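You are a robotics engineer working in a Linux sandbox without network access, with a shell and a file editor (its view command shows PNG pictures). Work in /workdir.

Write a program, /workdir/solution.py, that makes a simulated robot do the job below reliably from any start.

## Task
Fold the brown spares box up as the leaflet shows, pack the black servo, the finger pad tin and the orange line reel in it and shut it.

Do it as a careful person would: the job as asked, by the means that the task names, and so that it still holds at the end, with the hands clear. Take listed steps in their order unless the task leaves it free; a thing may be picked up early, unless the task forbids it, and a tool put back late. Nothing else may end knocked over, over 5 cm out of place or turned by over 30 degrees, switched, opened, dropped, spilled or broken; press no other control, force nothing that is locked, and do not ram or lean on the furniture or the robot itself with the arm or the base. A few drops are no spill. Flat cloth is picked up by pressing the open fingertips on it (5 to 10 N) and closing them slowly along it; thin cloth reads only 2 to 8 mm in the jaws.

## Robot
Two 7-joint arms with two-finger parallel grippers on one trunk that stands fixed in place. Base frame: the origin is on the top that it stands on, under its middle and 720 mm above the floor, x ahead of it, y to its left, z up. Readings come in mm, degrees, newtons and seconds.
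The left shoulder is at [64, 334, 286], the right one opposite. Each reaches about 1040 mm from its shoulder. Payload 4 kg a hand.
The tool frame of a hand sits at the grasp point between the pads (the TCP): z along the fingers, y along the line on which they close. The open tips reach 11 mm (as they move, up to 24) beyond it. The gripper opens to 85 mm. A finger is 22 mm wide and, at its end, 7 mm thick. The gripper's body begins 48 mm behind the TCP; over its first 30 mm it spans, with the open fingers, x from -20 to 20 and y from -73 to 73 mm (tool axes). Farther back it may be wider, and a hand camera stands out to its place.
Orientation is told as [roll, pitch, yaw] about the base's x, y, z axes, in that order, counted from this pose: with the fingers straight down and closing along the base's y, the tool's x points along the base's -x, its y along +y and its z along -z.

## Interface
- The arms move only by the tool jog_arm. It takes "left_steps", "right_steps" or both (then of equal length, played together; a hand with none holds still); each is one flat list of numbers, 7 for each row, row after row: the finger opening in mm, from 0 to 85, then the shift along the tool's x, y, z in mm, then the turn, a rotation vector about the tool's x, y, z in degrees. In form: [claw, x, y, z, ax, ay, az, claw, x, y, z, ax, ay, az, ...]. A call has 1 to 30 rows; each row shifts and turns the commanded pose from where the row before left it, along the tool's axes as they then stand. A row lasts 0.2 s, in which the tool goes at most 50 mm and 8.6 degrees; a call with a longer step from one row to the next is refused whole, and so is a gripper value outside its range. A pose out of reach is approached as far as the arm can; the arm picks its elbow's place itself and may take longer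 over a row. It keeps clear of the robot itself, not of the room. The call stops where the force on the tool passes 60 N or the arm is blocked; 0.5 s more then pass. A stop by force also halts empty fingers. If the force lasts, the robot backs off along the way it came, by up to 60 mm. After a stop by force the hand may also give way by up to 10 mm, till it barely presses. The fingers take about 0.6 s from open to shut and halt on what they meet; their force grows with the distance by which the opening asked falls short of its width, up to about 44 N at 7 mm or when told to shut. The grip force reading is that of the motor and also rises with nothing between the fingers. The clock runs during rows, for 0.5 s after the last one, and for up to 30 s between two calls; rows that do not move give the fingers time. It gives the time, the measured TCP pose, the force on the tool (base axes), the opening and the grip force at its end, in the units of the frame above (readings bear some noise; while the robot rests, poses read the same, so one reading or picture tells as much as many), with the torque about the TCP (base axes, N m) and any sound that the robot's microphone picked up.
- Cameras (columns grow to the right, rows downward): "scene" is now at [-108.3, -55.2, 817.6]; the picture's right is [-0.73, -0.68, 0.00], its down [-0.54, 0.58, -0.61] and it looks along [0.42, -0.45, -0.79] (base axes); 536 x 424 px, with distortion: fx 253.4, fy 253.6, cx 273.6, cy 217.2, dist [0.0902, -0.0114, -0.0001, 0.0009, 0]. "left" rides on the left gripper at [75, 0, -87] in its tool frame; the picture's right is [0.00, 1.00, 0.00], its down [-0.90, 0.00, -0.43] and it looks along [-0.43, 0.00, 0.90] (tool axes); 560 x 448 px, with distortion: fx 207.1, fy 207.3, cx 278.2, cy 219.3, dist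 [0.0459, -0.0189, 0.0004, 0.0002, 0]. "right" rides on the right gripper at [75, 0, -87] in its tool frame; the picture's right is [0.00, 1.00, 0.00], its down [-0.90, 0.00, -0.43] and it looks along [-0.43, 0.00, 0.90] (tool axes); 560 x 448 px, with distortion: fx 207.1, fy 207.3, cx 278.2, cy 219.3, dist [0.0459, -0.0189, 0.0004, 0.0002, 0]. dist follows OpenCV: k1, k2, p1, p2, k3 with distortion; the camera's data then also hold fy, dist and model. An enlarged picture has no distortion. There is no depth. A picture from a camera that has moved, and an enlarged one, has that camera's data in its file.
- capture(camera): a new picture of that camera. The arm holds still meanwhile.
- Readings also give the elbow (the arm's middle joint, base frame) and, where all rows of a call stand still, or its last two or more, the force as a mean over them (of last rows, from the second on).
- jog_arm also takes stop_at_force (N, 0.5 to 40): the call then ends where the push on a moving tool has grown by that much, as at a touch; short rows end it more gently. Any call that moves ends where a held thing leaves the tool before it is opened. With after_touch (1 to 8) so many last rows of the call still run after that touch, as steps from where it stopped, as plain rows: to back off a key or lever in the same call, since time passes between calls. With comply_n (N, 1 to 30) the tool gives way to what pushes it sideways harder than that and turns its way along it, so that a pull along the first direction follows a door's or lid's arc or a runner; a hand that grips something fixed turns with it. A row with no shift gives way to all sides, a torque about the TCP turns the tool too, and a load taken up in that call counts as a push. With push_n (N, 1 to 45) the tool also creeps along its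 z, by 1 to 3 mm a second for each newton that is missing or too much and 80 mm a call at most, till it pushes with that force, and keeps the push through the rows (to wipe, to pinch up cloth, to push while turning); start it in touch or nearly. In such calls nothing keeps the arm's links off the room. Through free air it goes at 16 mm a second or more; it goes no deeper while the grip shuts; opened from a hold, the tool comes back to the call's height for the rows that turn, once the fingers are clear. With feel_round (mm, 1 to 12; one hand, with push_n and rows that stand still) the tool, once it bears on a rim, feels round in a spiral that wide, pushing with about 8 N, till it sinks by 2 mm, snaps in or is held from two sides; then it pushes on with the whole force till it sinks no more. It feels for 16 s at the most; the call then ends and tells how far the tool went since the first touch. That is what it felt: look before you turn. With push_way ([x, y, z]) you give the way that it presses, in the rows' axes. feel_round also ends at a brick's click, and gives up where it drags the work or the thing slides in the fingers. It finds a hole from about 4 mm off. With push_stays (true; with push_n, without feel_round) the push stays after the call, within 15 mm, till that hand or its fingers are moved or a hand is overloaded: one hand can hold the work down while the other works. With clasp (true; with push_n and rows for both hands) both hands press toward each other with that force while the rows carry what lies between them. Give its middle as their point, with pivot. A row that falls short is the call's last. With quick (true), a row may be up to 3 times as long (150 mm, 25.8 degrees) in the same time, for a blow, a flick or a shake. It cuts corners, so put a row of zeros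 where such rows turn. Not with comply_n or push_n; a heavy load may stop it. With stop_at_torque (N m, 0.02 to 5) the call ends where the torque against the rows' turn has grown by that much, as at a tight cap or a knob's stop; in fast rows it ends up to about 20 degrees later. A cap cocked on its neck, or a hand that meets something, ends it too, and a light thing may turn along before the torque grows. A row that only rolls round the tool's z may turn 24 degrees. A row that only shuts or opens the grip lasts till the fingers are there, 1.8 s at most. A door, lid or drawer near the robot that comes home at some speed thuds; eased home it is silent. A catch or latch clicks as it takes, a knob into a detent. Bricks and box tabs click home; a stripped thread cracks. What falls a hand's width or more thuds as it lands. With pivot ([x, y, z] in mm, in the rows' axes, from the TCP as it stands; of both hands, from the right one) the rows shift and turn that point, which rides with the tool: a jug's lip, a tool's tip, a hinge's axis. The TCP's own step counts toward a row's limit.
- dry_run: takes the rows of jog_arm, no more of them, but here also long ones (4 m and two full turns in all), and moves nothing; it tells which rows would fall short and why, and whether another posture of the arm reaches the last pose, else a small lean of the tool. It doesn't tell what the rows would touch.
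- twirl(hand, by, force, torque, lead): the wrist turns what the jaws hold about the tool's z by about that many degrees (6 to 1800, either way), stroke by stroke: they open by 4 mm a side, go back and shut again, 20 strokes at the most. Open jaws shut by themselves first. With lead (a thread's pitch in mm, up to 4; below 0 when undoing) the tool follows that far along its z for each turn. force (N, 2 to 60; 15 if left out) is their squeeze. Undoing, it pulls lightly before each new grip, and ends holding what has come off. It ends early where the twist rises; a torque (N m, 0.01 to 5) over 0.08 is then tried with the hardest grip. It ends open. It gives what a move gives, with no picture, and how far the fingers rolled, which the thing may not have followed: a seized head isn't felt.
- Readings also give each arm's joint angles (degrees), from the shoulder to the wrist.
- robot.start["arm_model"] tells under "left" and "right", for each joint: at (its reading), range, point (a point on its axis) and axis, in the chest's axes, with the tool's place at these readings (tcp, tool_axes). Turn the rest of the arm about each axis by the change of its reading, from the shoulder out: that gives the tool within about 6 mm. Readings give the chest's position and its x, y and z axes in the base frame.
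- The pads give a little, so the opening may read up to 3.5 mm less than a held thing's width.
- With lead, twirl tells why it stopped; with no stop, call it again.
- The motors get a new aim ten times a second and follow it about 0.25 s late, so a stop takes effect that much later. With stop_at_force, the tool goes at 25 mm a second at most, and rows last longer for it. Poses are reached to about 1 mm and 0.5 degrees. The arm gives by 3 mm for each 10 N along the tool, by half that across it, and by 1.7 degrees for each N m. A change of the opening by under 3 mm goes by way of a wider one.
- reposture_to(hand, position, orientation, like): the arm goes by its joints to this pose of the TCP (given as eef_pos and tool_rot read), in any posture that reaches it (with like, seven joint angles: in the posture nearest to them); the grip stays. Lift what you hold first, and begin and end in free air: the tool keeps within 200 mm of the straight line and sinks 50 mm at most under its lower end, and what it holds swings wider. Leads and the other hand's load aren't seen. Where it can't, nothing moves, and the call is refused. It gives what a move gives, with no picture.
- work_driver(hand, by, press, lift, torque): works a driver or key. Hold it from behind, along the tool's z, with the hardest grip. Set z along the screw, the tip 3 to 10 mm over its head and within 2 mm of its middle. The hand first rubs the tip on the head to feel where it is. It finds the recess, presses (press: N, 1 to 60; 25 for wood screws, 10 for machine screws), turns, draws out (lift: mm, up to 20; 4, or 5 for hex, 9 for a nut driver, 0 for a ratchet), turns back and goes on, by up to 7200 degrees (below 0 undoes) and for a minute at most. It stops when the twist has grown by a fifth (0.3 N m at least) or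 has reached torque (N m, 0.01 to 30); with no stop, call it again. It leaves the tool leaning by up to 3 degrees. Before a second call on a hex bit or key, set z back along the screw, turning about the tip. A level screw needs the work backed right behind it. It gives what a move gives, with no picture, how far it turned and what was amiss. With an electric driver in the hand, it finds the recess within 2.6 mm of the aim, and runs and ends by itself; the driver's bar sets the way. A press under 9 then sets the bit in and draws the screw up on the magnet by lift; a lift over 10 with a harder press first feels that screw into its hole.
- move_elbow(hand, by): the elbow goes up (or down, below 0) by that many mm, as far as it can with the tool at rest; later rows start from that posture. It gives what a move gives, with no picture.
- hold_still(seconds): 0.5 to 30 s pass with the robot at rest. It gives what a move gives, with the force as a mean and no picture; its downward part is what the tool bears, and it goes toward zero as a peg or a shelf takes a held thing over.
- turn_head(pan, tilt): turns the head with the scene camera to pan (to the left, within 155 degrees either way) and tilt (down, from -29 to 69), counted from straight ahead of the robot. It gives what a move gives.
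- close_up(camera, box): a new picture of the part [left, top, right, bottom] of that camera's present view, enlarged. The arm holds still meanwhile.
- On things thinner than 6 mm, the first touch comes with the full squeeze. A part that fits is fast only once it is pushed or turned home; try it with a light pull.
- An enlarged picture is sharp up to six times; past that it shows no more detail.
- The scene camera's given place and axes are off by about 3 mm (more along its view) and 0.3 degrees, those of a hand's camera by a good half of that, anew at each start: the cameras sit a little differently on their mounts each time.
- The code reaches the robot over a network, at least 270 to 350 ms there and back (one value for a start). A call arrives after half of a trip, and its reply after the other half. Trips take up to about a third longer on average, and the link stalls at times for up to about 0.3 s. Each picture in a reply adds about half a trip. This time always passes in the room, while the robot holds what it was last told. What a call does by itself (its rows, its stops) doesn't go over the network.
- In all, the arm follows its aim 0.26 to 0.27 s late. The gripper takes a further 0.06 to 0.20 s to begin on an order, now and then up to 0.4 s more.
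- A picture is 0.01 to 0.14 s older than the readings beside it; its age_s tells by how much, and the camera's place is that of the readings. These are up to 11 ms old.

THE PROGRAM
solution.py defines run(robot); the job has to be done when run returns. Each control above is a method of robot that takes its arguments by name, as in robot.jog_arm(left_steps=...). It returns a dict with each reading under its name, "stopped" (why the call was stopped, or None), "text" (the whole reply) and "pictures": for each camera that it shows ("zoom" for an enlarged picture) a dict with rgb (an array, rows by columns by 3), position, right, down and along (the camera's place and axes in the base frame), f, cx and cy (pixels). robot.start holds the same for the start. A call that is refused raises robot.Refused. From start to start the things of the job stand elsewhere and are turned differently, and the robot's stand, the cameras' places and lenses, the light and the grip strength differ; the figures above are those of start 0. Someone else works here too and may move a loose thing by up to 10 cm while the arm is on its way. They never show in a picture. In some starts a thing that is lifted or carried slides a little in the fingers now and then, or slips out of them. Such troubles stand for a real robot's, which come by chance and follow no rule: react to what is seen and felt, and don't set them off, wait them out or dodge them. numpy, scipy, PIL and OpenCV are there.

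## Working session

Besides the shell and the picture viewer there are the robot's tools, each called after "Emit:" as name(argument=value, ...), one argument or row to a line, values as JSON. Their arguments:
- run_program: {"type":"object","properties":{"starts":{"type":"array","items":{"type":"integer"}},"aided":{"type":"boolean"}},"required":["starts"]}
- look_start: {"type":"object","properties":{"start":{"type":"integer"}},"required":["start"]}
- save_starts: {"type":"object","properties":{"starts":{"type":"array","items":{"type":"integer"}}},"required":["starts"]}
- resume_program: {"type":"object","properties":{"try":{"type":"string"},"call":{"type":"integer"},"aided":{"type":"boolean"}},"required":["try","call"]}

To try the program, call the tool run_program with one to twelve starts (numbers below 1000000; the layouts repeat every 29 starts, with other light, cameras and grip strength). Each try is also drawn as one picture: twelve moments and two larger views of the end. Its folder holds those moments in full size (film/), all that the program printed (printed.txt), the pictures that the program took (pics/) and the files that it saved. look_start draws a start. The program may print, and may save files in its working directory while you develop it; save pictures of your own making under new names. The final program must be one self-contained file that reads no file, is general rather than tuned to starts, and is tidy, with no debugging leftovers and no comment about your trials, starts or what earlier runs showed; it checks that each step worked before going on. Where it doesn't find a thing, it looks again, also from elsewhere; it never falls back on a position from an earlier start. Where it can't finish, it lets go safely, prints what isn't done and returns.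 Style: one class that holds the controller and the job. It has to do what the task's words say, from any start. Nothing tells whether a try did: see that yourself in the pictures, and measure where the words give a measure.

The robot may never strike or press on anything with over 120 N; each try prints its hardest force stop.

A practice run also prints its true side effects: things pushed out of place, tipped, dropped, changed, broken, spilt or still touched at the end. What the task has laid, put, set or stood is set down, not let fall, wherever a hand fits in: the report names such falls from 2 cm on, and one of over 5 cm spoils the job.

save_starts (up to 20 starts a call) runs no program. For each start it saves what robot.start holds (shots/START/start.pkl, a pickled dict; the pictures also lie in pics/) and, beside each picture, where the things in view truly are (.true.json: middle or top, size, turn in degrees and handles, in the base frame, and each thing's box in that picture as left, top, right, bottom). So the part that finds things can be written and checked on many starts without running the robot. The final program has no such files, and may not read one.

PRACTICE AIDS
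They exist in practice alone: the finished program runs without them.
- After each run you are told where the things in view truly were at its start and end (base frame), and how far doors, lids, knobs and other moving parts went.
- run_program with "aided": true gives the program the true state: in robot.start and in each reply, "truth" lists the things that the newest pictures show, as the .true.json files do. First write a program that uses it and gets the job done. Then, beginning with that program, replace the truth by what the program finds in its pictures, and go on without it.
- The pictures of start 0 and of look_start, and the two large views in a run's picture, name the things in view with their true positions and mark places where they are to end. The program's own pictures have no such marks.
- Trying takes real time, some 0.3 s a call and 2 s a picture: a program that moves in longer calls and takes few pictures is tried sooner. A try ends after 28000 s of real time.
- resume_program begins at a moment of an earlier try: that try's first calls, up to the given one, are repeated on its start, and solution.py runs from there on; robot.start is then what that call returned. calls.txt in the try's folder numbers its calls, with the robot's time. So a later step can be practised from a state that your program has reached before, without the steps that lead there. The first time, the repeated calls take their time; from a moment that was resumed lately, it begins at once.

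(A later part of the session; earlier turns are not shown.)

```bash
cd /workdir; cat src/a_head.py src/b_init.py src/c_plan.py
```

```text
"""Folds the spares box, packs the servo, the tin and the reel in it and shuts it.

Lengths are in mm, angles in degrees, forces in N. The box frame has its origin in the
middle of the box floor, x to the right, y toward the lid and z up.
"""
import itertools
from collections import namedtuple

import cv2
import numpy as np
from scipy.spatial.transform import Rotation

X, Y, Z = np.eye(3)
DOWN = np.diag([-1.0, 1.0, -1.0])
CIRCLE = np.array([(np.cos(a), np.sin(a)) for a in np.arange(16) * np.pi / 8])
HANDS = ("left", "right")
OTHER = {"left": "right", "right": "left"}

# Arm and hand. Balls are x, y, z, radius in the tool frame; the first four are the fingers.
UPPER_ARM, FOREARM, WRIST_TO_TCP = 421.0, 314.0, 309.5
TIP = np.array([11.0, 6.3, 24.2])
HAND_BALLS = np.array([
    (0, 3, 12, 13), (0, -3, 12, 13), (0, 3, -8, 15), (0, -3, -8, 15),
    (0, 20, -28, 20), (0, -20, -28, 20), (0, 42, -58, 24), (0, -42, -58, 24),
    (0, 0, -62, 26), (0, 0, -105, 43), (77, 0, -95, 24), (-40, 0, -95, 25), (0, 0, -155, 45),
    (50, 0, -152, 31), (0, 0, -205, 46), (0, 0, -258, 47), (0, 0, -310, 50)], float)
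BALL_SPREAD = np.array([.5, -.5, .5, -.5, .45, -.45, .12, -.12] + [0] * 9)

# The leaflet stands as an A: half its length, half its foot, how far its ridge is set back, and its height.
LEAFLET = (210.0, 96.5, 45.0, 265.0)

# How far things stand out from the upper part of the back wall, and how high a hand waits over the card.
PEGS, HOVER = 120.0, 60.0

# The things to pack: name -> (opening of the jaws round it, radius that it takes up, height).
SERVO, REEL, TIN = "black servo", "orange line reel", "finger pad tin"
ITEMS = {SERVO: (72.0, 32.0, 20.0), TIN: (70.0, 24.5, 19.0), REEL: (70.0, 25.0, 19.0)}
SERVO_BLOCKS = ((20, -18.5, 18.5), (27, 8, 10.5))

# The colour of each thing's top and of its underside, with the least share of it on a spot.
ITEM_COLOURS = {SERVO: (("purple", .12), ("black", .35)), REEL: (("orange", .12),), TIN: (("white", .3), ("grey", .5))}

# How far a hand may be held back from its aim before its arm counts as blocked.
MOST_GIVE = 35.0

# The blank: panel -> (parent, a point of its crease, direction away from the parent, outline).
CARD, WALL = 3.0, 9.5
PANELS = {
    "floor": (None, (0, 0), (0, 1), [(-91.5, -96.5), (91.5, -96.5), (91.5, 96.5), (-91.5, 96.5)]),
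    "front wall": ("floor", (0, -96.5), (0, -1), [(-93, -96.5), (-93, -145.7), (93, -145.7), (93, -96.5)]),
    "wall top": ("front wall", (0, -145.7), (0, -1), [(-91, -145.7), (-88.5, -152.3), (88.5, -152.3), (91, -145.7)]),
    "inner wall": ("wall top", (0, -152.3), (0, -1), [(-88.5, -152.3), (-86, -199.2), (86, -199.2), (88.5, -152.3)]),
    "back wall": ("floor", (0, 96.5), (0, 1), [(-91.5, 96.5), (91.5, 96.5), (91.5, 145.9), (-91.5, 145.9)]),
    "lid": ("back wall", (0, 145.9), (0, 1), [(-88, 145.9), (88, 145.9), (88, 329), (-88, 329)]),
    "lid flap": ("lid", (0, 329), (0, 1), [(-83, 329), (83, 329), (72, 371), (-72, 371)]),
}
for _name, _s in (("right", 1), ("left", -1)):
    for _panel, _parent, _point, _out, _outline in (
            ("side", "floor", (91.5, 0), (1, 0), [(91.5, -93.3), (140.7, -93.3), (140.7, 93.3), (91.5, 93.3)]),
            ("front ear", _name + " side", (116.5, -93.3), (0, -1),
             [(94.5, -93.3), (94.5, -153), (128, -153), (138.5, -133), (138.5, -93.3)]),
            ("back ear", _name + " side", (116.5, 93.3), (0, 1),
             [(94.5, 93.3), (138.5, 93.3), (138.5, 130), (128, 149.5), (94.5, 149.5)]),
            ("lid wing", "lid", (87.5, 250), (1, 0),
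             [(87.5, 152), (103, 156), (117, 167), (126, 182), (129, 197), (129, 307), (87.5, 323)])):
        PANELS[f"{_name} {_panel}"] = (_parent, (_s * _point[0], _point[1]), (_s * _out[0], _out[1]),
                                       [(_s * x, y) for x, y in _outline][::_s])

# Each panel as points along its edges, on both faces.
PANEL_POINTS = {
    name: np.array([(*point, z) for a, b in zip(outline, outline[1:] + outline[:1]) for z in (0, CARD)
                    for point in np.linspace(a, b, int(np.hypot(*np.subtract(a, b)) / 50) + 1, endpoint=False)])
    for name, (_, _, _, outline) in PANELS.items()}

# The folds in the leaflet's order; within a stage the order is free.
STAGES = (("right side", "left side"), ("right front ear", "left front ear", "right back ear", "left back ear"),
          ("front wall",), ("right lid wing", "left lid wing", "lid flap"), ("back wall",), ("lid",))
TRAY = ("right side", "left side", "right front ear", "left front ear", "front wall", "wall top", "inner wall")
BACK_EARS = STAGES[1][2:]

# The angles at which a step leaves the panels that it moves.
FOLDED = {"front wall": dict.fromkeys(TRAY + BACK_EARS, 90), "lid flap": {"lid flap": 58}, "back wall": {"back wall": 24, "lid": 5},
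          "lid": dict.fromkeys(("back wall", "lid", "lid flap"), 90)}
for _name in ("right", "left"):
    _ears = _name + " front ear", _name + " back ear"
    FOLDED[_name + " side"] = {_name + " side": 85, **dict.fromkeys(_ears, -37)}
    FOLDED.update({_ear: {_ear: 86} for _ear in _ears}, **{_name + " lid wing": {_name + " lid wing": 100}})

# How far a flap is bent over and for how many rows it is held there, and the least angle at which a panel counts as folded
# (the lid's together with the back wall's).
OVERBEND = {"side": (161, 0), "wing": (176, 7), "flap": (110, 0)}
LEAST_ANGLE = {"side": 68, "ear": 45, "front wall": 75, "wing": 72, "flap": 35, "back wall": 11, "lid": 166}

# Where the things go in the box frame: clear of the wings, of the flap and of the finger that holds the floor.
PACKED = {SERVO: (0, 50, CARD), TIN: (-34, -6, CARD), REEL: (34, -6, CARD)}

# The fingertips' ways over the front strip: y, z, and the forces that they bear outward and upward.
# The first lifts the front wall along, so that the strip breaks at the crease nearer to it and its tabs will reach the floor.
ROLL_START = ((-206, 24, 0, 0), (-206, 0, 0, 4), (-199, 0, 10, 3), (-198, 7, 10, 0), (-193.5, 21, 7, 1), (-185.5, 37, 6, 1),
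              (-175.5, 51, 6, 2), (-162, 60, 5, 2), (-154, 62, 4, 1))
ROLL_OVER = ((-208, 48, 0, 0), (-206, 3, 0, 0), (-195, 3, 6, 0), (-188, 13, 8, 0), (-172, 23, 6, 0), (-145, 33, 6, 0), (-136, 46, 5, 0),
             (-124, 56, 4, 0), (-108, 64, 3, 1), (-92, 69, 3, 1), (-74, 70, 2, 2), (-58, 66, 2, 3))
ROLL_AGAIN = ((-175, 50, 0, 0), (-160, 25, 0, 0), (-130, 30, 2, 0), (-115, 38, 3, 0), (-106, 46, 3, 0), (-104, 53, 3, 0), (-97, 59, 3, 2),
              (-88, 62, 3, 3), (-74, 63, 2, 3), (-58, 63, 2, 3))

# The way over the wall and down astride it: y of the hand's middle, z of the fingertips, the opening, and the force that they bear upward.
OVER_WALL = ((-67, 62, 0, 4), (-75, 61, 16, 4, 9), (-83, 61, 32, 4, 9), (-91, 61, 48, 4, 9), (-99, 61, 64, 4, 9), (-99, 43, 64, 6))
ASTRIDE = ((-91, 41, 46, 6), (-86.5, 36, 33, 7), (-86.5, 5, 33, 4))

# Other angles at which some steps may leave their panels: the front strip and the lid spring back, or the wrong crease bends.
OUTCOMES = {
    "front wall": (TRAY[4:], ((8, 40, 8), (50, 49, 20), (48, 52, 52), (46, 38, 64), (50, 14, 76), (19, 18, 80))),
    "back wall": (("back wall", "lid"), ((80, 4), (50, 4), (26, 25), (0, 25))),
    "lid": (("back wall", "lid", "lid flap"), ((86, 72, 45), (68, 60, 45), (48, 48, 45), (26, 36, 45), (80, 4, 45))),
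}

# The fingertips' way behind the lid: y, z, and how far above them the lid's end lies on the fingers.
BEHIND_LID = np.array([
    (350, 180, 0), (348, 38, 0), (321, 38, 24), (296, 94, 24), (258, 140, 24), (209, 175, 24),
    (154, 192, 24), (93, 190, 0), (50, 175, 0), (24, 146, 0), (22, 110, 0), (44, 78, 0), (68, 63, 0)], float)

# Where a hand is told to be, how wide, and the longest shift in a row on the way there.
Aim = namedtuple("Aim", "p R width step", defaults=(0.0, 45.0))


def vec(*parts):
    return np.array(parts, float)


def unit(v):
    return v / np.maximum(np.linalg.norm(v, axis=-1, keepdims=True), 1e-9)


def turn(axis, angle):
    """Rotation matrices about an axis; axis and angle may be stacks."""
    return Rotation.from_rotvec(unit(np.asarray(axis, float)) * np.radians(angle)[..., None]).as_matrix()


def dot(a, b):
    return (a * b).sum(-1)


def apply(R, v):
    return (R @ v[..., None])[..., 0]


def wrap(angle):
    return (angle + 180) % 360 - 180


def heading_of(axes):
    return np.degrees(np.arctan2(axes[1, 0], axes[0, 0]))


def finger_reach(width):
    """How far the fingertips reach beyond the TCP at that opening."""
    return np.sqrt(57.5 ** 2 - (width / 2 - 5.5) ** 2) - 33


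class Setback(Exception):
    """A step did not work out this time."""


class Lost(Setback):
    """A thing is not where it was thought to be; the plan for the folds still stands."""


class BoxJob:
    """Controls both arms and does the job."""

    def __init__(self, robot):
        self.robot = robot
        self.reply = start = robot.start
        self.chest, self.arm_model = np.array(start["chest position"]), start["arm_model"]
        self.shoulder = {hand: self.chest + vec(*self.arm_model[hand]["point"][0][:2], 0) for hand in HANDS}
        self.head = head = np.array(start["pictures"]["scene"]["position"])
        self.posts = [(s * (1, 1, 0), s, 52) for s in self.shoulder.values()]
        self.posts += [(vec(0, 0, 0), vec(0, 0, 90), 50), (vec(-10, 0, 110), vec(35, 0, 110), 40),
                       (vec(0, 0, 110), head * .7, 25), (head * .7, head, 45)]
        self.radii = np.r_[HAND_BALLS[:, 3], [47] * 3, [52] * 4]
        self.table = self.leaflet = self.place = self.plan = None
        self.shaped = None, None
        self.angles, self.items, self.steps, self.scores, self.done = {}, {}, {}, {}, []
        self.carrying = self.pinching = None
        self.packed, self.fallen, self.barred = set(), {}, []
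        self.guesses, self.clicks = [{}], 0
        self.rolled = self.bumped = False
        self.aim = {hand: Aim(*self.pose(hand), min(start[hand + "_gripper_width"], 85.0)) for hand in HANDS}
    # ------------------------------------------------------------------ room and clearance

    def posture(self, hand, p, R):
        """The wrist, the elbow and the tool's roll at these tool poses, and how far the arm is inside its joint ranges."""
        shoulder, tool = self.shoulder[hand], R[..., 2]
        wrist = p - WRIST_TO_TCP * tool
        span = wrist - shoulder
        length = np.linalg.norm(span, axis=-1)
        ahead = unit(span * (1, 1, 0))
        bend = np.clip((UPPER_ARM ** 2 + length ** 2 - FOREARM ** 2) / (2 * UPPER_ARM * length), -1, 1)
        tilt = np.pi / 2 - np.arcsin(span[..., 2] / length) - np.arccos(bend)
        elbow = shoulder + UPPER_ARM * (np.sin(tilt)[..., None] * ahead + np.cos(tilt)[..., None] * Z)
        fore = unit(wrist - elbow)
        hinge = unit(np.cross(fore, tool))
        swing = np.degrees(np.arccos(np.clip(dot(hinge, np.cross(Z, ahead)), -1, 1)))
        pitch = np.degrees(np.arccos(np.clip(dot(fore, tool), -1, 1)))
        roll = np.degrees(np.arctan2(dot(hinge, R[..., 0]), -dot(hinge, R[..., 1])))
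        ease = np.minimum.reduce([length - 258, 712 - length, 2 * (112 - pitch), 2 * (pitch - 6), 95 - swing,
                                  165 - np.abs(roll), 3 * (np.degrees(tilt) + 2)])
        return wrist, elbow, roll, ease

    def arm_shape(self, hand, p, R, width=0.0):
        """Balls that fill the arm at these tool poses, and how far it is inside its joint ranges."""
        wrist, elbow, _, ease = self.posture(hand, p, R)
        for spot in (spot for arm, spot in self.barred if arm == hand):
            ease = np.minimum(ease, np.linalg.norm(wrist - spot, axis=-1) - 50)
        share = vec(.25, .5, .75, 1)[:, None]
        balls = np.concatenate([self.hand_balls(p, R, width),
                                wrist[..., None, :] + share * (elbow - wrist)[..., None, :],
                                elbow[..., None, :] + share[:3] * (self.shoulder[hand] - elbow)[..., None, :]], -2)
        return balls, ease

    def leaflet_gap(self, points):
        """Distance of points from the A-shaped leaflet."""
        half, foot, lean, top = LEAFLET
        local = (points - self.leaflet[0]) @ self.leaflet[1]
        y, z = np.abs(local[..., 1] - lean), local[..., 2]
        foot = np.where(local[..., 1] < lean, foot + lean, foot - lean)
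        slope = np.hypot(foot, top)
        across = (y * top + (z - top) * foot) / slope
        beyond = np.maximum(((z - top) * top - y * foot) / slope, 0)
        side = np.where(beyond > 0, np.hypot(across, beyond), across)
        end = np.abs(local[..., 0]) - half
        return np.where((side > 0) & (end > 0), np.hypot(side, end), np.maximum(side, end))

    def trunk_gap(self, points):
        """Distance of points from the camera mast and the feet of both arms."""
        gaps = []
        for a, b, radius in self.posts:
            t = np.clip(dot(points - a, b - a) / dot(b - a, b - a), 0, 1)
            gaps.append(np.linalg.norm(points - a - t[..., None] * (b - a), axis=-1) - radius)
        return np.minimum.reduce(gaps)

    def table_gaps(self, points):
        """Distances of points inside the table's edges; the last edge is the open one at the robot."""
        return self.table[:, 2] - points[..., :2] @ self.table[:, :2].T

    def room_gaps(self, hand, balls):
        """Least distances of an arm from the leaflet, the trunk, the table top and the walls.

        Fingertips that work at the table's level also have to be inside its open edge.
        """
        n = len(HAND_BALLS) + 4
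        keep, edges = np.minimum(self.radii[:, None], self.table_gaps(self.shoulder[hand])[:3] - 40), self.table_gaps(balls)
        edges[..., 1] -= np.clip(1.5 * (balls[..., 2] - 420), 0, PEGS)
        return [(self.leaflet_gap(balls) - self.radii - 8).min(-1), (self.trunk_gap(balls[..., :n, :]) - self.radii[:n]).min(-1),
                np.minimum((balls[..., 4:, 2] - self.radii[4:]).min(-1), np.where(balls[..., 0, 2] < 20, edges[..., 0, 3], 99)),
                (edges[..., :3] - keep).min((-1, -2))]

    def room_gap(self, hand, balls):
        return np.minimum.reduce(self.room_gaps(hand, balls))

    def ball_gap(self, a, b):
        """Least distance between two sets of arm balls."""
        n = a.shape[-2]
        square = dot(a, a)[..., :, None] + dot(b, b)[..., None, :] - 2 * a @ np.swapaxes(b, -1, -2)
        return (np.sqrt(np.maximum(square, 0)) - self.radii[:n, None] - self.radii[:n]).min((-1, -2))

    @staticmethod
    def panel_frames(angles):
        """For each panel, the turn and shift that take it from the flat blank to its folded place."""
        frames = {"floor": (np.eye(3), np.zeros(3))}
        for name, (parent, point, out, _) in PANELS.items():
            if parent:
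                R0, t0 = frames[parent]
                R, pivot = turn(np.cross((*out, 0), Z), angles.get(name, 0.0)), vec(*point, CARD / 2)
                frames[name] = R0 @ R, t0 + R0 @ (pivot - R @ pivot)
        return frames

    def card_gap(self, balls, angles, skip=()):
        """Least distance of arm balls, given in the box frame, from the panels that stand up."""
        gap = np.full(balls.shape[:-2], 999.0)
        for name, (R, t) in self.panel_frames(angles).items():
            if name not in skip and np.abs(R - np.eye(3)).max() > .05:
                outline = np.array(PANELS[name][3])
                low, high = vec(*outline.min(0), 0), vec(*outline.max(0), CARD)
                local = (balls - t) @ R
                away = np.linalg.norm(local - np.clip(local, low, high), axis=-1)
                gap = np.minimum(gap, (away - self.radii[:balls.shape[-2]]).min(-1))
        return gap

    @staticmethod
    def hand_balls(p, R, width=0.0):
        local = HAND_BALLS[:, :3] + np.multiply.outer(width, np.outer(BALL_SPREAD, Y))
        return p[..., None, :] + local @ np.swapaxes(R, -1, -2)

    # ------------------------------------------------------------------ ways to hold and to push

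    @staticmethod
    def tool_turn(heading, lean):
        """Tool axes with the camera toward heading and the wrist leant along the vector lean, by its length."""
        lean = np.asarray(lean, float)
        tilt = np.radians(np.stack([-lean[..., 1], lean[..., 0], 0 * lean[..., 0]], -1))
        return Rotation.from_rotvec(tilt).as_matrix() @ turn(Z, np.asarray(heading) + 180.0) @ DOWN

    def tool_turns(self, heading, x, y):
        """The same for arrays of headings and of leans toward x and y."""
        heading, x, y = np.broadcast_arrays(heading, x, y)
        return self.tool_turn(heading.ravel(), np.c_[x.ravel(), y.ravel()]).reshape(*heading.shape, 3, 3)

    @staticmethod
    def keyed(keys, **more):
        """Ways of one hand with the poses that are checked for clearance, picked from its paths."""
        return dict(more, p=np.stack([p[:, k] for (p, _), k in keys], 1), R=np.stack([R[:, k] for (_, R), k in keys], 1))

    @staticmethod
    def tip_offset(R, out=None):
        """From the spot that the shut fingertips touch to the TCP: on a floor, or on an edge that faces out."""
        corners = R @ (TIP * [(1, 1, 1), (1, -1, 1), (-1, 1, 1), (-1, -1, 1)]).T
        offset = -R[..., 2] * TIP[2]
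        offset[..., 2] = -corners[..., 2, :].min(-1)
        if out is not None:
            offset = offset - out * (dot(offset, out) + (out @ corners).min(-1))[..., None]
        return offset

    def holds(self, spots, angles, count=260, most=30):
        """A fixed random choice of ways to press on these spots of the card."""
        rng = np.random.default_rng(1)
        n = count * 4
        spot = np.array(spots, float)[rng.integers(len(spots), size=n)]
        way, size = rng.uniform(0, 2 * np.pi, n), most * np.sqrt(rng.uniform(0, 1, n))
        R = self.tool_turn(rng.integers(8, size=n) * 45.0, size[:, None] * np.stack([np.cos(way), np.sin(way)], 1))
        p = spot + self.tip_offset(R)
        free = np.flatnonzero(self.card_gap(self.hand_balls(p, R), angles) > 5)[:count]
        return dict(spot=spot[free], p=p[free, None], R=R[free, None], cost=(size[free] / 12) ** 2)

    def pair_up(self, push, hold, angles, skip, line=None):
        """A step: its pushes, its holds, and how well each push goes with each hold."""
        if push["R"].ndim == 3:
            push["R"] = np.repeat(push["R"][:, None], push["p"].shape[1], 1)
        pushing = self.hand_balls(push["p"], push["R"], push.get("width", 0))
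        holding = self.hand_balls(hold["p"], hold["R"])
        gap = np.array([self.ball_gap(balls, holding).min(1) for balls in pushing])
        gap = np.minimum(gap, 10 + 3 * self.card_gap(pushing, angles, skip).min(1)[:, None])
        cost = push["cost"][:, None] + hold["cost"]
        if line is not None:
            off = np.abs(dot(push["spot"][:, None] - hold["spot"], line))
            gap, cost = np.where(off <= 25, gap, -99), cost + (off / 15) ** 2
        return dict(push=push, hold=hold, gap=gap, cost=cost)

    def flap_step(self, name, angles):
        """Ways to lift a long flap by its edge and to fold it right over."""
        parent, point, out, outline = PANELS[name]
        point, out = vec(*point, 0), vec(*out, 0)
        along = np.cross(Z, out)
        depth = (np.array(outline) @ out[:2]).max() - point @ out
        stations = np.linspace(-1, 1, 5) * (36 if "wing" in name else 60 if "side" in name else 45)
        station, flip, lean = np.array(list(itertools.product(stations, (0, 180), (-24, -12, 0, 12, 24)))).T
        R = self.tool_turn(np.degrees(np.arctan2(out[1], out[0])) + flip, lean[:, None] * along[:2] + out[:2])
        spot = point + station[:, None] * along
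        keys = np.array([(depth + 12) * out + 60 * Z, (depth + 12) * out + Z, -(depth - 9) * out + 8 * Z, -(depth - 12) * out + 75 * Z])
        push = dict(spot=spot, R=R, p=(spot + self.tip_offset(R, out))[:, None] + keys,
                    depth=depth + 0 * lean, cost=(lean / 12) ** 2 + (station / 60) ** 2)
        spots = [point + s * along - d * out + CARD * Z for s in stations for d in (120, 140, 155, 164)]
        return self.pair_up(push, self.holds(spots, angles), angles, [name], along)

    def ear_step(self, name, angles):
        """Ways to sweep an ear round its crease.

        The flat of the fingers turns with the ear and leans back, so that the tips push it low down;
        pushed higher, it would tip the side in and dig into the card under it.
        """
        side, end = np.sign(PANELS[name][1])
        flip, (outward, endward) = np.repeat((0, 180), 7), np.array(2 * [
            (5, 7), (1, 10), (11, 6), (11, 12), (2, 19), (12, 20), (2, 29)]).T
        ear = np.linspace(-58, 160, 15)
        R = self.tool_turns(flip[:, None] + side * end * np.clip(ear, 5, 55), side * outward[:, None], end * endward[:, None])
        ear = np.radians(ear)[:, None]
        along = np.cos(ear) * end * Y - np.sin(ear) * side * X
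        ahead = -np.cos(ear) * side * X - np.sin(ear) * end * Y
        rise = 42 * R[..., 2] / R[..., 2, 2, None] * (1, 1, 0)
        flat, edge = np.abs(dot(R[..., 0], ahead)), np.abs(dot(R[..., 1], ahead))
        lead = TIP[0] * flat + np.maximum(TIP[1] * edge, 19 * edge + dot(rise, ahead)) + CARD / 2
        radius = 42 - dot(rise, along) * np.clip(ear[:, 0] - 1, 0, 1)
        path = vec(side * 91.5, end * 93.3, 5.5) + radius[..., None] * along - lead[..., None] * ahead + self.tip_offset(R)
        nudge = vec(side * 93, end * 72, 28) + self.tip_offset(R[:, 0], side * X)
        push = self.keyed([((path, R), k) for k in (0, 0, 7, 14)] + [((nudge[:, None], R), 0)], path=path, turns=R,
                          cost=(outward / 9) ** 2 + ((endward - 8) / 9) ** 2)
        push["p"][:, 0] += 62 * Z
        spots = [(x, y, CARD) for x in (-45, 0, 45) for y in ((-60,) if self.packed else (-70, -35, 0, 35, 70))]
        return self.pair_up(push, self.holds(spots, angles), angles, [name, PANELS[name][0]])

    def front_step(self, angles):
        """Ways to lift the front strip, roll it over the ears, turn the hand and pinch the wall."""
        station, flip, twist, lean = np.array(list(itertools.product((-15, 0, 15), (-90, 90), (-90, 90), (-18, -12, -6, 0, 6, 12, 18)))).T
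        R = self.tool_turns(flip[:, None] + np.outer(twist, (0, 0, 0, .5, 1, 1)), lean[:, None], vec(-1, -1, -1, 0, 0, 0))
        spot = station[:, None] * X
        keys = vec((0, -222, 60), (0, -222, 1), (0, -67, 62), (0, -67, 62), (0, -67, 62), (0, -90, 8))
        push = dict(spot=spot, R=R, p=spot[:, None] + self.tip_offset(R) + keys, cost=(lean / 9) ** 2)
        spots = [(x, y, CARD) for x in (-30, -15, 0, 15, 30) for y in (50, 65, 80)]
        return self.pair_up(push, self.holds(spots, angles), angles, ["front wall", "wall top", "inner wall"], X)

    def back_step(self, angles):
        """Ways to pinch a wing and to raise the lid by it, which creases the back wall."""
        side, flip, back = np.array(list(itertools.product((-1, 1), (90, -90), (-8, 4, 16)))).T
        side, flip, back, late = [np.repeat(a, 3) for a in (side, flip, back)] + [np.tile((-16, -4, 8), len(side))]
        wall = np.array([0, 13, 26, 39, 52, 64, 76, 56, 36])
        R = self.tool_turns(flip[:, None], 0, back[:, None] + (late - back)[:, None] * wall / 76)
        wall = np.radians(wall)[:, None]
        R = np.array([turn(np.cos(wall) * Y + np.sin(wall) * Z, -9 * s) for s in side]) @ R
        pads = (96.5 + 180 * np.cos(wall) - 28 * np.sin(wall)) * Y + (1.5 + 180 * np.sin(wall) + 28 * np.cos(wall)) * Z
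        path = pads + 83 * side[:, None, None] * X - 11 * R[..., 2], R
        push = self.keyed([(path, k) for k in (0, 0, 3, 6)], path=path[0], turns=R, width=36.0,
                          cost=((back - late - 18) / 12) ** 2 + ((back - 6) / 12) ** 2)
        push["p"][:, 0] += 60 * Z
        hold = self.holds([(x, -60, CARD) for x in (-40, 0, 40)], angles, 120, 24)
        return self.pair_up(push, hold, angles, ["right lid wing", "left lid wing"])

    def lid_step(self, angles):
        """Ways to push the back wall home from behind and to fold the lid over,
        while the other hand backs the front wall and then guides the flap in.

        The lid takes the slope of the lower edge of the fingertips that clamp it at its hinge.
        """
        heading, back, aside = np.array([
            (heading, back, aside) for heading in (62, 90, 118, -90) for back in ((10, 18, 26) if heading > 0 else (24,))
            for aside in (-20, -10, 0, 10, 20)]).T
        R = self.tool_turns(heading[:, None], aside[:, None], back[:, None] + np.zeros(len(BEHIND_LID)))
        marks = BEHIND_LID[:, :2] @ (Y, Z) - np.outer(np.tan(np.radians(back)), BEHIND_LID[:, 2])[..., None] * Y
        behind = marks + self.tip_offset(R, Y), R
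        slant = aside / np.tan(np.radians(heading))
        R = self.tool_turns(heading[:, None], aside[:, None], vec(19, 11, 3) - slant[:, None])
        clamp = vec(0, 87, 55) - TIP[2] * R[..., 2] + TIP[1] * np.abs(R[..., 2:, 1]) * Z, R
        keys = [(behind, k) for k in (0, 1, 7, 9, 10)] + [(clamp, 0), (clamp, 2)]
        push = self.keyed(keys, cost=(aside / 11) ** 2 + ((back - 18) / 14) ** 2 + 4 * (np.abs(heading) != 90))
        (push["behind"], push["behind turns"]), (push["clamp"], push["clamp turns"]) = behind, clamp
        heading, aside = np.array(list(itertools.product((-90, 90), (-24, -12, 0, 12, 24)))).T
        R = self.tool_turns(heading[:, None], aside[:, None], np.outer(-22 - 14 * (heading > 0), (1, 0)))
        front = vec((0, -98, 32), (0, -83, 55.5)) + self.tip_offset(R, -Y), R
        hold = self.keyed([(front, k) for k in (0, 0, 0, 0, 0, 1, 1)], cost=(aside / 14) ** 2 + (heading > 0) * 5)
        return self.pair_up(push, hold, {**angles, "back wall": 0}, ["lid flap", "right lid wing", "left lid wing"])

    def rate_step(self, step, place, enough=-99.0):
        """The best way to do a step with the box at this place: score, pushing hand, push and hold."""
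        origin, axes = place
        push, hold = step["push"], step["hold"]
        best = (-99.0, None, None, None)
        for hand in HANDS:
            pushing, ease = self.arm_shape(hand, origin + push["p"] @ axes.T, axes @ push["R"], push.get("width", 0))
            can_push = ease.min(1)
            i = np.flatnonzero(can_push > enough)
            can_push = np.minimum(can_push[i], self.room_gap(hand, pushing[i]).min(1)) if len(i) else i
            if not len(i) or can_push.max() <= enough:
                continue
            holding, ease = self.arm_shape(OTHER[hand], origin + hold["p"] @ axes.T, axes @ hold["R"])
            j = np.flatnonzero(ease.min(1) > enough)
            if not len(j):
                continue
            can_hold = np.minimum(ease[j], self.room_gap(OTHER[hand], holding[j])).min(1)
            gap = np.minimum(np.minimum(can_push[:, None], can_hold), step["gap"][np.ix_(i, j)])
            cost = step["cost"][np.ix_(i, j)]
            score = np.minimum(gap, 35) - cost
            a, b = np.unravel_index(np.argsort(-score, axis=None)[:24], score.shape)
            apart = np.minimum(self.ball_gap(pushing[i[a]], holding[j[b]]).min(1),
                               self.ball_gap(pushing[i[a], 0], holding[j[b], 0] + HOVER * Z)) - 10
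            score = np.minimum(np.minimum(gap[a, b], apart), 35) - cost[a, b]
            k = np.argmax(score)
            if score[k] > best[0]:
                best = (score[k], hand, i[a[k]], j[b[k]])
        return best
```

```bash
cd /workdir; cat src/d_see.py
```

```text
    # ------------------------------------------------------------------ seeing

    def view(self, picture):
        """A picture freed of distortion, as its projection and masks of the kinds of colour.

        Colours are judged against the green of the table. What the robot hides is left out.
        """
        lens = np.array([(picture["f"], 0, picture["cx"]), (0, picture.get("fy", picture["f"]), picture["cy"]), (0, 0, 1)])
        rgb = cv2.GaussianBlur(picture["rgb"].astype(np.float32), (0, 0), .7) + 4
        rgb = cv2.undistort(rgb, lens, vec(*picture.get("dist", (0,) * 5)))
        seen = cv2.erode((rgb.min(-1) > 3.9).astype(np.uint8), np.ones((3, 3), np.uint8))
        rgb = np.maximum(rgb, 4)
        a, b = np.log(rgb[..., 1] / rgb[..., 0]), np.log(rgb[..., 1] / rgb[..., 2])
        green = (a > .18) & (a < .55) & (b > .1) & (rgb[..., 1] > 45)
        a0, b0, g0 = [np.median(c[green]) for c in (a, b, rgb[..., 1])] if green.sum() > 2000 else (.33, .25, 100)
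        a, b, light = a - a0, b - b0, rgb.max(-1) / g0
        view = dict(eye=vec(*picture["position"]), matrix=lens @ [picture["right"], picture["down"], picture["along"]])
        view["seen"], view["table"] = seen, (np.abs(a) < .15) & (np.abs(b) < .15) & (light > .25) & (seen > 0)
        seen[self.silhouette(view, self.robot_shapes()) > 0] = 0
        for centre, radius in self.robot_balls():
            u, v, depth = self.project(view, centre)
            if depth > radius + 15 and np.hypot(u - lens[0, 2], v - lens[1, 2]) < 3 * lens[0, 0]:
                stretch = np.linalg.norm(centre - view["eye"]) / depth
                cv2.circle(seen, (int(u), int(v)), int(lens[0, 0] * radius * stretch / depth), 0, -1)
        seen = seen > 0
        card = np.clip(-(a + .25) / .12, -1, 1) * (seen & (a > -.72) & (a < .2) & (b > -.13) & (b < .4) & (light > .1))
        view.update(seen=seen, card=card, green=seen & (a > -.15), ground=view["table"] | (card > .9) & (b > 0) & (a > -.62),
                    white=seen & (np.abs(a + .32) < .12) & (b < -.06) & (b > -.35) & (light > .7),
                    orange=seen * (b > -.05) * np.clip(-(a + .57) / .15, 0, 1) * np.clip(2 * light - 1, 0, 1),
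                    purple=seen & (a < -.3) & (b < -.42))
        neutral = seen & (np.abs(a + .29) < .15) & (b > -.45)
        view.update(black=neutral & (b < -.08) & (light < .9), grey=neutral & (b < -.02) & (light > .7))
        return view

    def robot_shapes(self):
        """Convex bodies that cover the feet of the arms, and the fingers as they stand."""
        bodies = [np.array([foot + (*(radius * point), z) for point in CIRCLE for z in np.linspace(0, top[2], 8)])
                  for foot, top, radius in self.posts[:2]]
        for hand in HANDS:
            (p, R), half = self.pose(hand), self.reply[hand + "_gripper_width"] / 2
            tip = finger_reach(2 * half)
            cuts = [(13, half - 2, half + 9, tip + 1), (14, half - 2, half + 13, tip - 30),
                    (13, half - 2, half + 24, tip - 33), (25, 0, 80, -72)]
            cuts = np.array([[(x, y, z) for x in (-a, a) for y in (b, c)] for a, b, c, z in cuts]).reshape(2, 8, 3)
            bodies += [p + body * (1, side, 1) @ R.T for body in cuts for side in (-1, 1)]
        return bodies

    def robot_balls(self):
        """Middles and radii of balls that cover the mast, and the arms down to the fingers."""
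        bars, balls = self.posts[2:-1], []
        for hand in HANDS:
            p, R = self.pose(hand)
            elbow = vec(*self.reply[hand + "_elbow"])
            bars += [(self.shoulder[hand], elbow, 62), (elbow, p - WRIST_TO_TCP * R[:, 2], 54)]
            balls += zip(self.hand_balls(p, R)[8:], HAND_BALLS[8:, 3] + 2)
        return balls + [(centre, radius) for a, b, radius in bars for centre in np.linspace(a, b, 24)]

    def look(self, *cameras):
        views = [self.view(self.call("capture", camera=camera)["pictures"][camera]) for camera in cameras]
        return [self.crop(view) for view in views] if self.leaflet else views

    def crop(self, view):
        """Leaves out of a view what lies beyond the table's walls, and the leaflet."""
        grid = self.table_grid(0.0, 20.0)
        top = self.silhouette(view, [grid[self.table_gaps(grid).min(-1) > 5]])
        leaflet = np.concatenate(self.leaflet_shape(vec(*self.leaflet[0][:2], heading_of(self.leaflet[1]))))
        middle = leaflet.mean(0)
        free = top > self.silhouette(view, [leaflet + 22 * unit(leaflet - middle)])
        return {key: value * free if np.shape(value) == free.shape else value for key, value in view.items()}

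    @staticmethod
    def project(view, points):
        """Pixel columns, rows and depths of base frame points."""
        u, v, depth = np.moveaxis((points - view["eye"]) @ view["matrix"].T, -1, 0)
        return u / np.maximum(depth, 1), v / np.maximum(depth, 1), depth

    def sample(self, view, image, points):
        """Values of an image of this view at base frame points; zero outside it."""
        u, v, depth = self.project(view, points)
        rows, columns = image.shape
        inside = (depth > 1) & (u > 0) & (v > 0) & (u < columns - 1) & (v < rows - 1)
        return image[np.clip(v + .5, 0, rows - 1).astype(int), np.clip(u + .5, 0, columns - 1).astype(int)] * inside

    def silhouette(self, view, bodies):
        """The mask of what these convex bodies, each a set of points, cover in a view."""
        mask = np.zeros(view["seen"].shape, np.uint8)
        u, v, depth = self.project(view, np.concatenate(bodies))
        pixels, first = (16 * np.c_[u, v]).astype(np.int32), 0
        for body in bodies:
            part = slice(first, first + len(body))
            ahead, first = pixels[part][depth[part] > 10], part.stop
            if len(ahead) > 2:
                cv2.fillConvexPoly(mask, cv2.convexHull(ahead), 1, shift=4)
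        return mask

    def fit(self, views, scores, shape, start, strides, finest, doubt=lambda q: 0):
        """Finds the x, y, turn and further angles at which a shape covers most of what the scores favour.

        Gives them with that sum, and with the share of the covered scores that agree.
        """
        scores = [score.astype(np.float32) for score in scores]
        moves = [m for m in itertools.product((-1, 0, 1), repeat=3) if any(m)]
        moves = np.pad(sorted(moves, key=np.count_nonzero), ((0, 0), (0, len(start) - 3)))
        moves = np.r_[moves, np.eye(len(start))[3:], -np.eye(len(start))[3:]] * strides

        def covered(q, images):
            bodies = shape(q)
            masks = [self.silhouette(view, bodies) for view in views]
            return sum(cv2.mean(image, mask)[0] * cv2.countNonZero(mask) for image, mask in zip(images, masks))

        q, best, scale = start, covered(start, scores) - doubt(start), 1.0
        while scale >= finest:
            before = best
            for move in moves * scale:
                while True:
                    worth = covered(q + move, scores) - doubt(q + move)
                    if worth <= best + .5:
                        break
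                    q, best = q + move, worth
            scale = scale if best > before + 5 / scale ** .5 else scale / 2
        return q, best, covered(q, scores) / max(covered(q, [np.abs(score) for score in scores]), 1)

    def table_grid(self, height, spacing=8.0):
        return np.stack(np.broadcast_arrays(np.arange(-500, 1250, spacing)[:, None], np.arange(-1150, 1150, spacing), height), -1)

    def find_table(self, views):
        """The table top as four edges (outward normal, offset), the long one at the robot last."""
        grid = self.table_grid(0.0)
        top = np.any([self.sample(view, view["table"], grid) for view in views], 0)
        top = cv2.morphologyEx(top.astype(np.uint8), cv2.MORPH_OPEN, np.ones((5, 5), np.uint8))
        count, labels, stats, _ = cv2.connectedComponentsWithStats(top)
        points = grid[np.isin(labels, [i for i in range(1, count) if stats[i, 4] > 400])][:, :2]
        if len(points) < 2000:
            raise Setback("the table top was not seen")
        angles = np.radians(np.arange(0, 90, .5))[:, None] + np.arange(4) * np.pi / 2
        normals = np.stack([np.cos(angles), np.sin(angles)], -1)
        offsets = np.percentile(normals @ points[::3].T, 99.7, axis=-1) + 4
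        best = np.argmin((offsets[:, 0] + offsets[:, 2]) * (offsets[:, 1] + offsets[:, 3]))
        edges = np.c_[normals[best], offsets[best]]
        front = np.argmin(edges[:, 2] + 3 * (edges[:, 2] + np.roll(edges[:, 2], 2)))
        self.table = np.roll(edges, 3 - front, 0)

    def densest(self, views, images, height, size, spacing=8.0, near=(0 * Z, np.inf)):
        """The spot over the table, within a circle, around which these images of the views hold most, and their share there."""
        grid = self.table_grid(height, spacing)
        found = [self.sample(view, image.astype(np.float32), grid) for view, image in zip(views, images)]
        found = np.max(found, 0).clip(0) + np.min(found, 0).clip(None, 0)
        found *= (self.table_gaps(grid).min(-1) > 0) & (self.trunk_gap(grid * (1, 1, 0)) > 0)
        found = cv2.GaussianBlur(found, (0, 0), size / spacing / 3) * (np.linalg.norm((grid - near[0])[..., :2], axis=-1) < near[1])
        return grid.reshape(-1, 3)[np.argmax(found)] * (1, 1, 0), found.max()

    @staticmethod
    def placed(bodies, q):
        """Bodies shifted and turned to a place given as x, y and turn."""
        c, s = np.cos(np.radians(q[2])), np.sin(np.radians(q[2]))
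        return [body @ ((c, s, 0), (-s, c, 0), (0, 0, 1)) + (q[0], q[1], 0) for body in bodies]

    def leaflet_shape(self, q):
        half, foot, lean, top = LEAFLET
        faces = [np.array([(x, side * foot * (1 - t) + lean * t, top * t) for x in np.linspace(-half, half, 6) for t in (0, .5, 1)])
                 for side in (-1, 1)]
        return self.placed(faces, q)

    def find_leaflet(self, views):
        """Finds the leaflet anywhere, or sees whether it has been pushed off its known place."""
        scores = [view["white"] * 1.0 - view["green"] for view in views]
        if self.leaflet:
            q = known = vec(*self.leaflet[0][:2], heading_of(self.leaflet[1]))
        else:
            spot, known = self.densest(views, [view["white"] for view in views], 130.0, 250)[0], None
            fits = [self.fit(views, scores, self.leaflet_shape, vec(*spot[:2], yaw), (48, 48, 12), .25) for yaw in range(0, 360, 45)]
            q = max(fits, key=lambda f: f[1])[0]
        q, _, agreed = self.fit(views, scores, self.leaflet_shape, q, (12, 12, 3), .1,
                                lambda q: 0 if known is None else 3 * self.travel(known, q))
        if agreed > .7:
            self.leaflet = vec(*q[:2], 0), turn(Z, q[2])
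        elif known is None:
            raise Setback("the leaflet was not seen")

    def box_shape(self, q, angles):
        """The panels as sets of points, with the middle of the blank at a slide place."""
        key = tuple(angles.items())
        if key != self.shaped[0]:
            frames = self.panel_frames(angles)
            self.shaped = key, [PANEL_POINTS[name] @ R.T + t - 85 * Y for name, (R, t) in frames.items()]
        return self.placed(self.shaped[1], q)

    def fit_box(self, views, start, angles, stride, finest):
        """Fits the box's place and, in fine strides, the panels that may sag; gives the sum, both and the agreeing share."""
        locked = TRAY if "front wall" in self.done else ()
        loose = [name for name in angles if name not in locked and stride < 10]
        scores, begun = [view["card"] for view in views], vec(*start, *(angles[name] for name in loose))

        def bent(q):
            return {**angles, **dict(zip(loose, q[3:]))}

        q, worth, _ = self.fit(views, scores, lambda q: self.box_shape(q, bent(q)), begun,
                               stride * vec(1, 1, .25, *[1.5] * len(loose)), finest / stride,
                               lambda q: 2 * np.square(q - begun)[3:].sum())
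        shape = self.box_shape(q, bent(q))
        masks = [self.silhouette(view, shape) for view in views]
        wrong = sum(np.clip(score * (1 - 2.0 * mask), 0, 1).sum() for score, mask in zip(scores, masks))
        return worth, q[:3], bent(q), 1 - wrong / max(sum(score.clip(0).sum() for score in scores), 1)

    def search_box(self, views, *known):
        """The rough slide place of the box, near the known ones or anywhere on the table."""
        spot = self.densest(views, [view["card"] > .5 for view in views], 0.0, 400)[0]
        yaws = known[0][2] + vec(-45, 0, 45) if known else range(0, 360, 45)
        starts = [*known, *(vec(*spot[:2], yaw) for yaw in yaws)]
        fits = [self.fit_box(views, q, angles, 48, 6) for q in starts for angles in self.guesses]
        return max(fits, key=lambda f: f[0])[1]

    def find_box(self, cameras, earlier=()):
        """Looks at the box, finds its place, and puts first the guess at its panels' angles that fits best; gives the views.

        Where the outline does not agree with the pictures, the head looks too and the search goes wider.
        """
        views, q = [*earlier, *self.look(*cameras)], self.as_slide(self.place)
        for least in (.975, .94, .88):
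            if least == .94:
                q = self.fit_box(views, q, self.guesses[0], 24, 3)[1]
            if least == .88:
                self.face(self.place[0])
                views += self.look("scene")
                q = self.search_box(views, q)
            fits = [self.fit_box(views, q, angles, 4, .5) for angles in self.guesses]
            best = int(np.argmax([fit[0] + 250 * (k == 0) for k, fit in enumerate(fits)]))
            _, q, angles, agreed = fits[best]
            if agreed > least:
                self.relocate(q)
                self.angles = angles
                self.guesses.insert(0, self.guesses.pop(best))
                return views
        raise Setback("the box was not seen")

    def relocate(self, q):
        """Takes a slide place as the place of the box; what lies in it has gone with it."""
        origin, axes = self.from_slide(q)
        for name in filter(self.is_inside, self.items):
            (centre, yaw), turned = self.items[name], axes @ self.place[1].T
            self.items[name] = origin + turned @ (centre - self.place[0]), yaw + heading_of(turned)
        self.place = origin, axes

    def face(self, point):
        """Turns the head toward a point on the table."""
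        x, y, z = point - self.head
        self.call("turn_head", pan=float(np.clip(np.degrees(np.arctan2(y, x)), -120, 120)),
                  tilt=float(np.clip(np.degrees(np.arctan2(-z, np.hypot(x, y))), 35, 62)))

    def item_shape(self, name, q, level):
        radius, height = ITEMS[name][1:]
        if name == SERVO:
            outlines = [[(x, y) for x in (-a, a) for y in (b, c)] for a, b, c in SERVO_BLOCKS]
        else:
            outlines = [radius * CIRCLE]
        return self.placed([np.array([(x, y, level + z) for x, y in outline for z in (0, height)]) for outline in outlines], q)

    def beside(self, view, name):
        """The mask of the other things in a view."""
        return self.silhouette(view, [Z[None]] + [body for other, (centre, yaw) in self.items.items() if other != name
                                                  for body in self.item_shape(other, vec(*centre[:2], yaw), centre[2])])

    def spot_item(self, name, views):
        """Finds a thing roughly, by its colour; one that has fallen may lie upside down. Tells whether it was seen."""
        for k, (colour, enough) in enumerate(ITEM_COLOURS[name][:1 + (name in self.fallen)]):
            near = (self.place[0], 110) if name in self.packed else (self.fallen[name], 260) if k else (self.place[0], np.inf)
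            marks = [view[colour] - 3.0 * (view["orange"] + view["purple"]) * (name == TIN) for view in views]
            if k:
                marks = [mark * (1 - self.beside(view, name)) - .6 * view["table"] for mark, view in zip(marks, views)]
            spot, share = self.densest(views, marks, ITEMS[name][2], 45, 4.0, near)
            if name in self.items:
                known, there = self.densest(views, marks, ITEMS[name][2], 45, 4.0, (self.items[name][0], 35))
                spot = known if there > max(enough, .6 * share) else spot
            if share > enough:
                self.items[name] = spot + CARD * self.on_card(spot) * Z, self.items.get(name, (None, 0.0))[1]
                return True
        return False

    def find_item(self, name, views):
        """Finds a thing in close views and fits its outline; tells whether it was seen."""
        if not self.spot_item(name, views):
            return False
        spot = self.items[name][0]
        scores = [(view["seen"] > view["ground"] + self.beside(view, name)) * 1.0 - view["ground"] for view in views]
        fits = [self.fit(views, scores, lambda q: self.item_shape(name, q, spot[2]), vec(*spot[:2], yaw),
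                         (4, 4, 12 * (name == SERVO)), .1) for yaw in (range(0, 360, 45) if name == SERVO else [0])]
        q, _, agreed = max(fits, key=lambda f: f[1])
        if agreed > .6 and np.linalg.norm(q[:2] - spot[:2]) < 28:
            self.items[name] = vec(*q[:2], spot[2]), q[2]
        return True

    def on_card(self, spot):
        x, y, _ = (spot - self.place[0]) @ self.place[1]
        return abs(x) < 92 and -97 < y < 329

    def lookout(self, views, visited):
        """The hand and a new pose from which to see most of the table that these views do not show well."""
        grid = self.table_grid(10.0, 40.0)
        grid = grid[(self.table_gaps(grid).min(-1) > 20) & (self.leaflet_gap(grid) > 0) & (self.trunk_gap(grid) > 20)]
        shown = [self.sample(view, view["seen"], grid) * np.interp(np.linalg.norm(grid - view["eye"], axis=1), (450, 700), (1, .85))
                 for view in views]
        q = np.array(list(itertools.product(np.arange(-120, 121, 20), (300, 420, 540), (290, 400), [0], [0], [0])), float)
        best = []
        for hand in HANDS:
            p, R = self.from_polar(hand, q)
            gain = np.exp(-(np.linalg.norm((p[:, None] - grid)[..., :2], axis=-1) / 220) ** 2) @ (1 - np.max(shown, 0))
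            gain *= self.air_gaps(hand, p, R, self.aim[hand].width, self.aim[OTHER[hand]]).min(-1) > 15
            for place in visited:
                gain *= np.clip(np.linalg.norm((p - place)[:, :2], axis=1) / 250, 0, 1) ** 2
            best.append((gain.max(), hand, Aim(p[np.argmax(gain)], R[np.argmax(gain)], self.aim[hand].width)))
        return max(best, key=lambda entry: entry[0])[1:]

    def seek_items(self, views):
        """Looks for the things whose places are not known, from ever other places."""
        visited = []
        while True:
            missing = [name for name in ITEMS if name not in self.items and not self.spot_item(name, views)]
            if not missing:
                return
            if len(visited) > 6:
                raise Setback(f"the {missing[0]} was not seen")
            hand, aim = self.lookout(views, visited)
            visited.append(aim.p)
            self.bring({hand: aim})
            self.face(aim.p * (1, 1, 0))
            views = views + self.look(hand, "scene")
```

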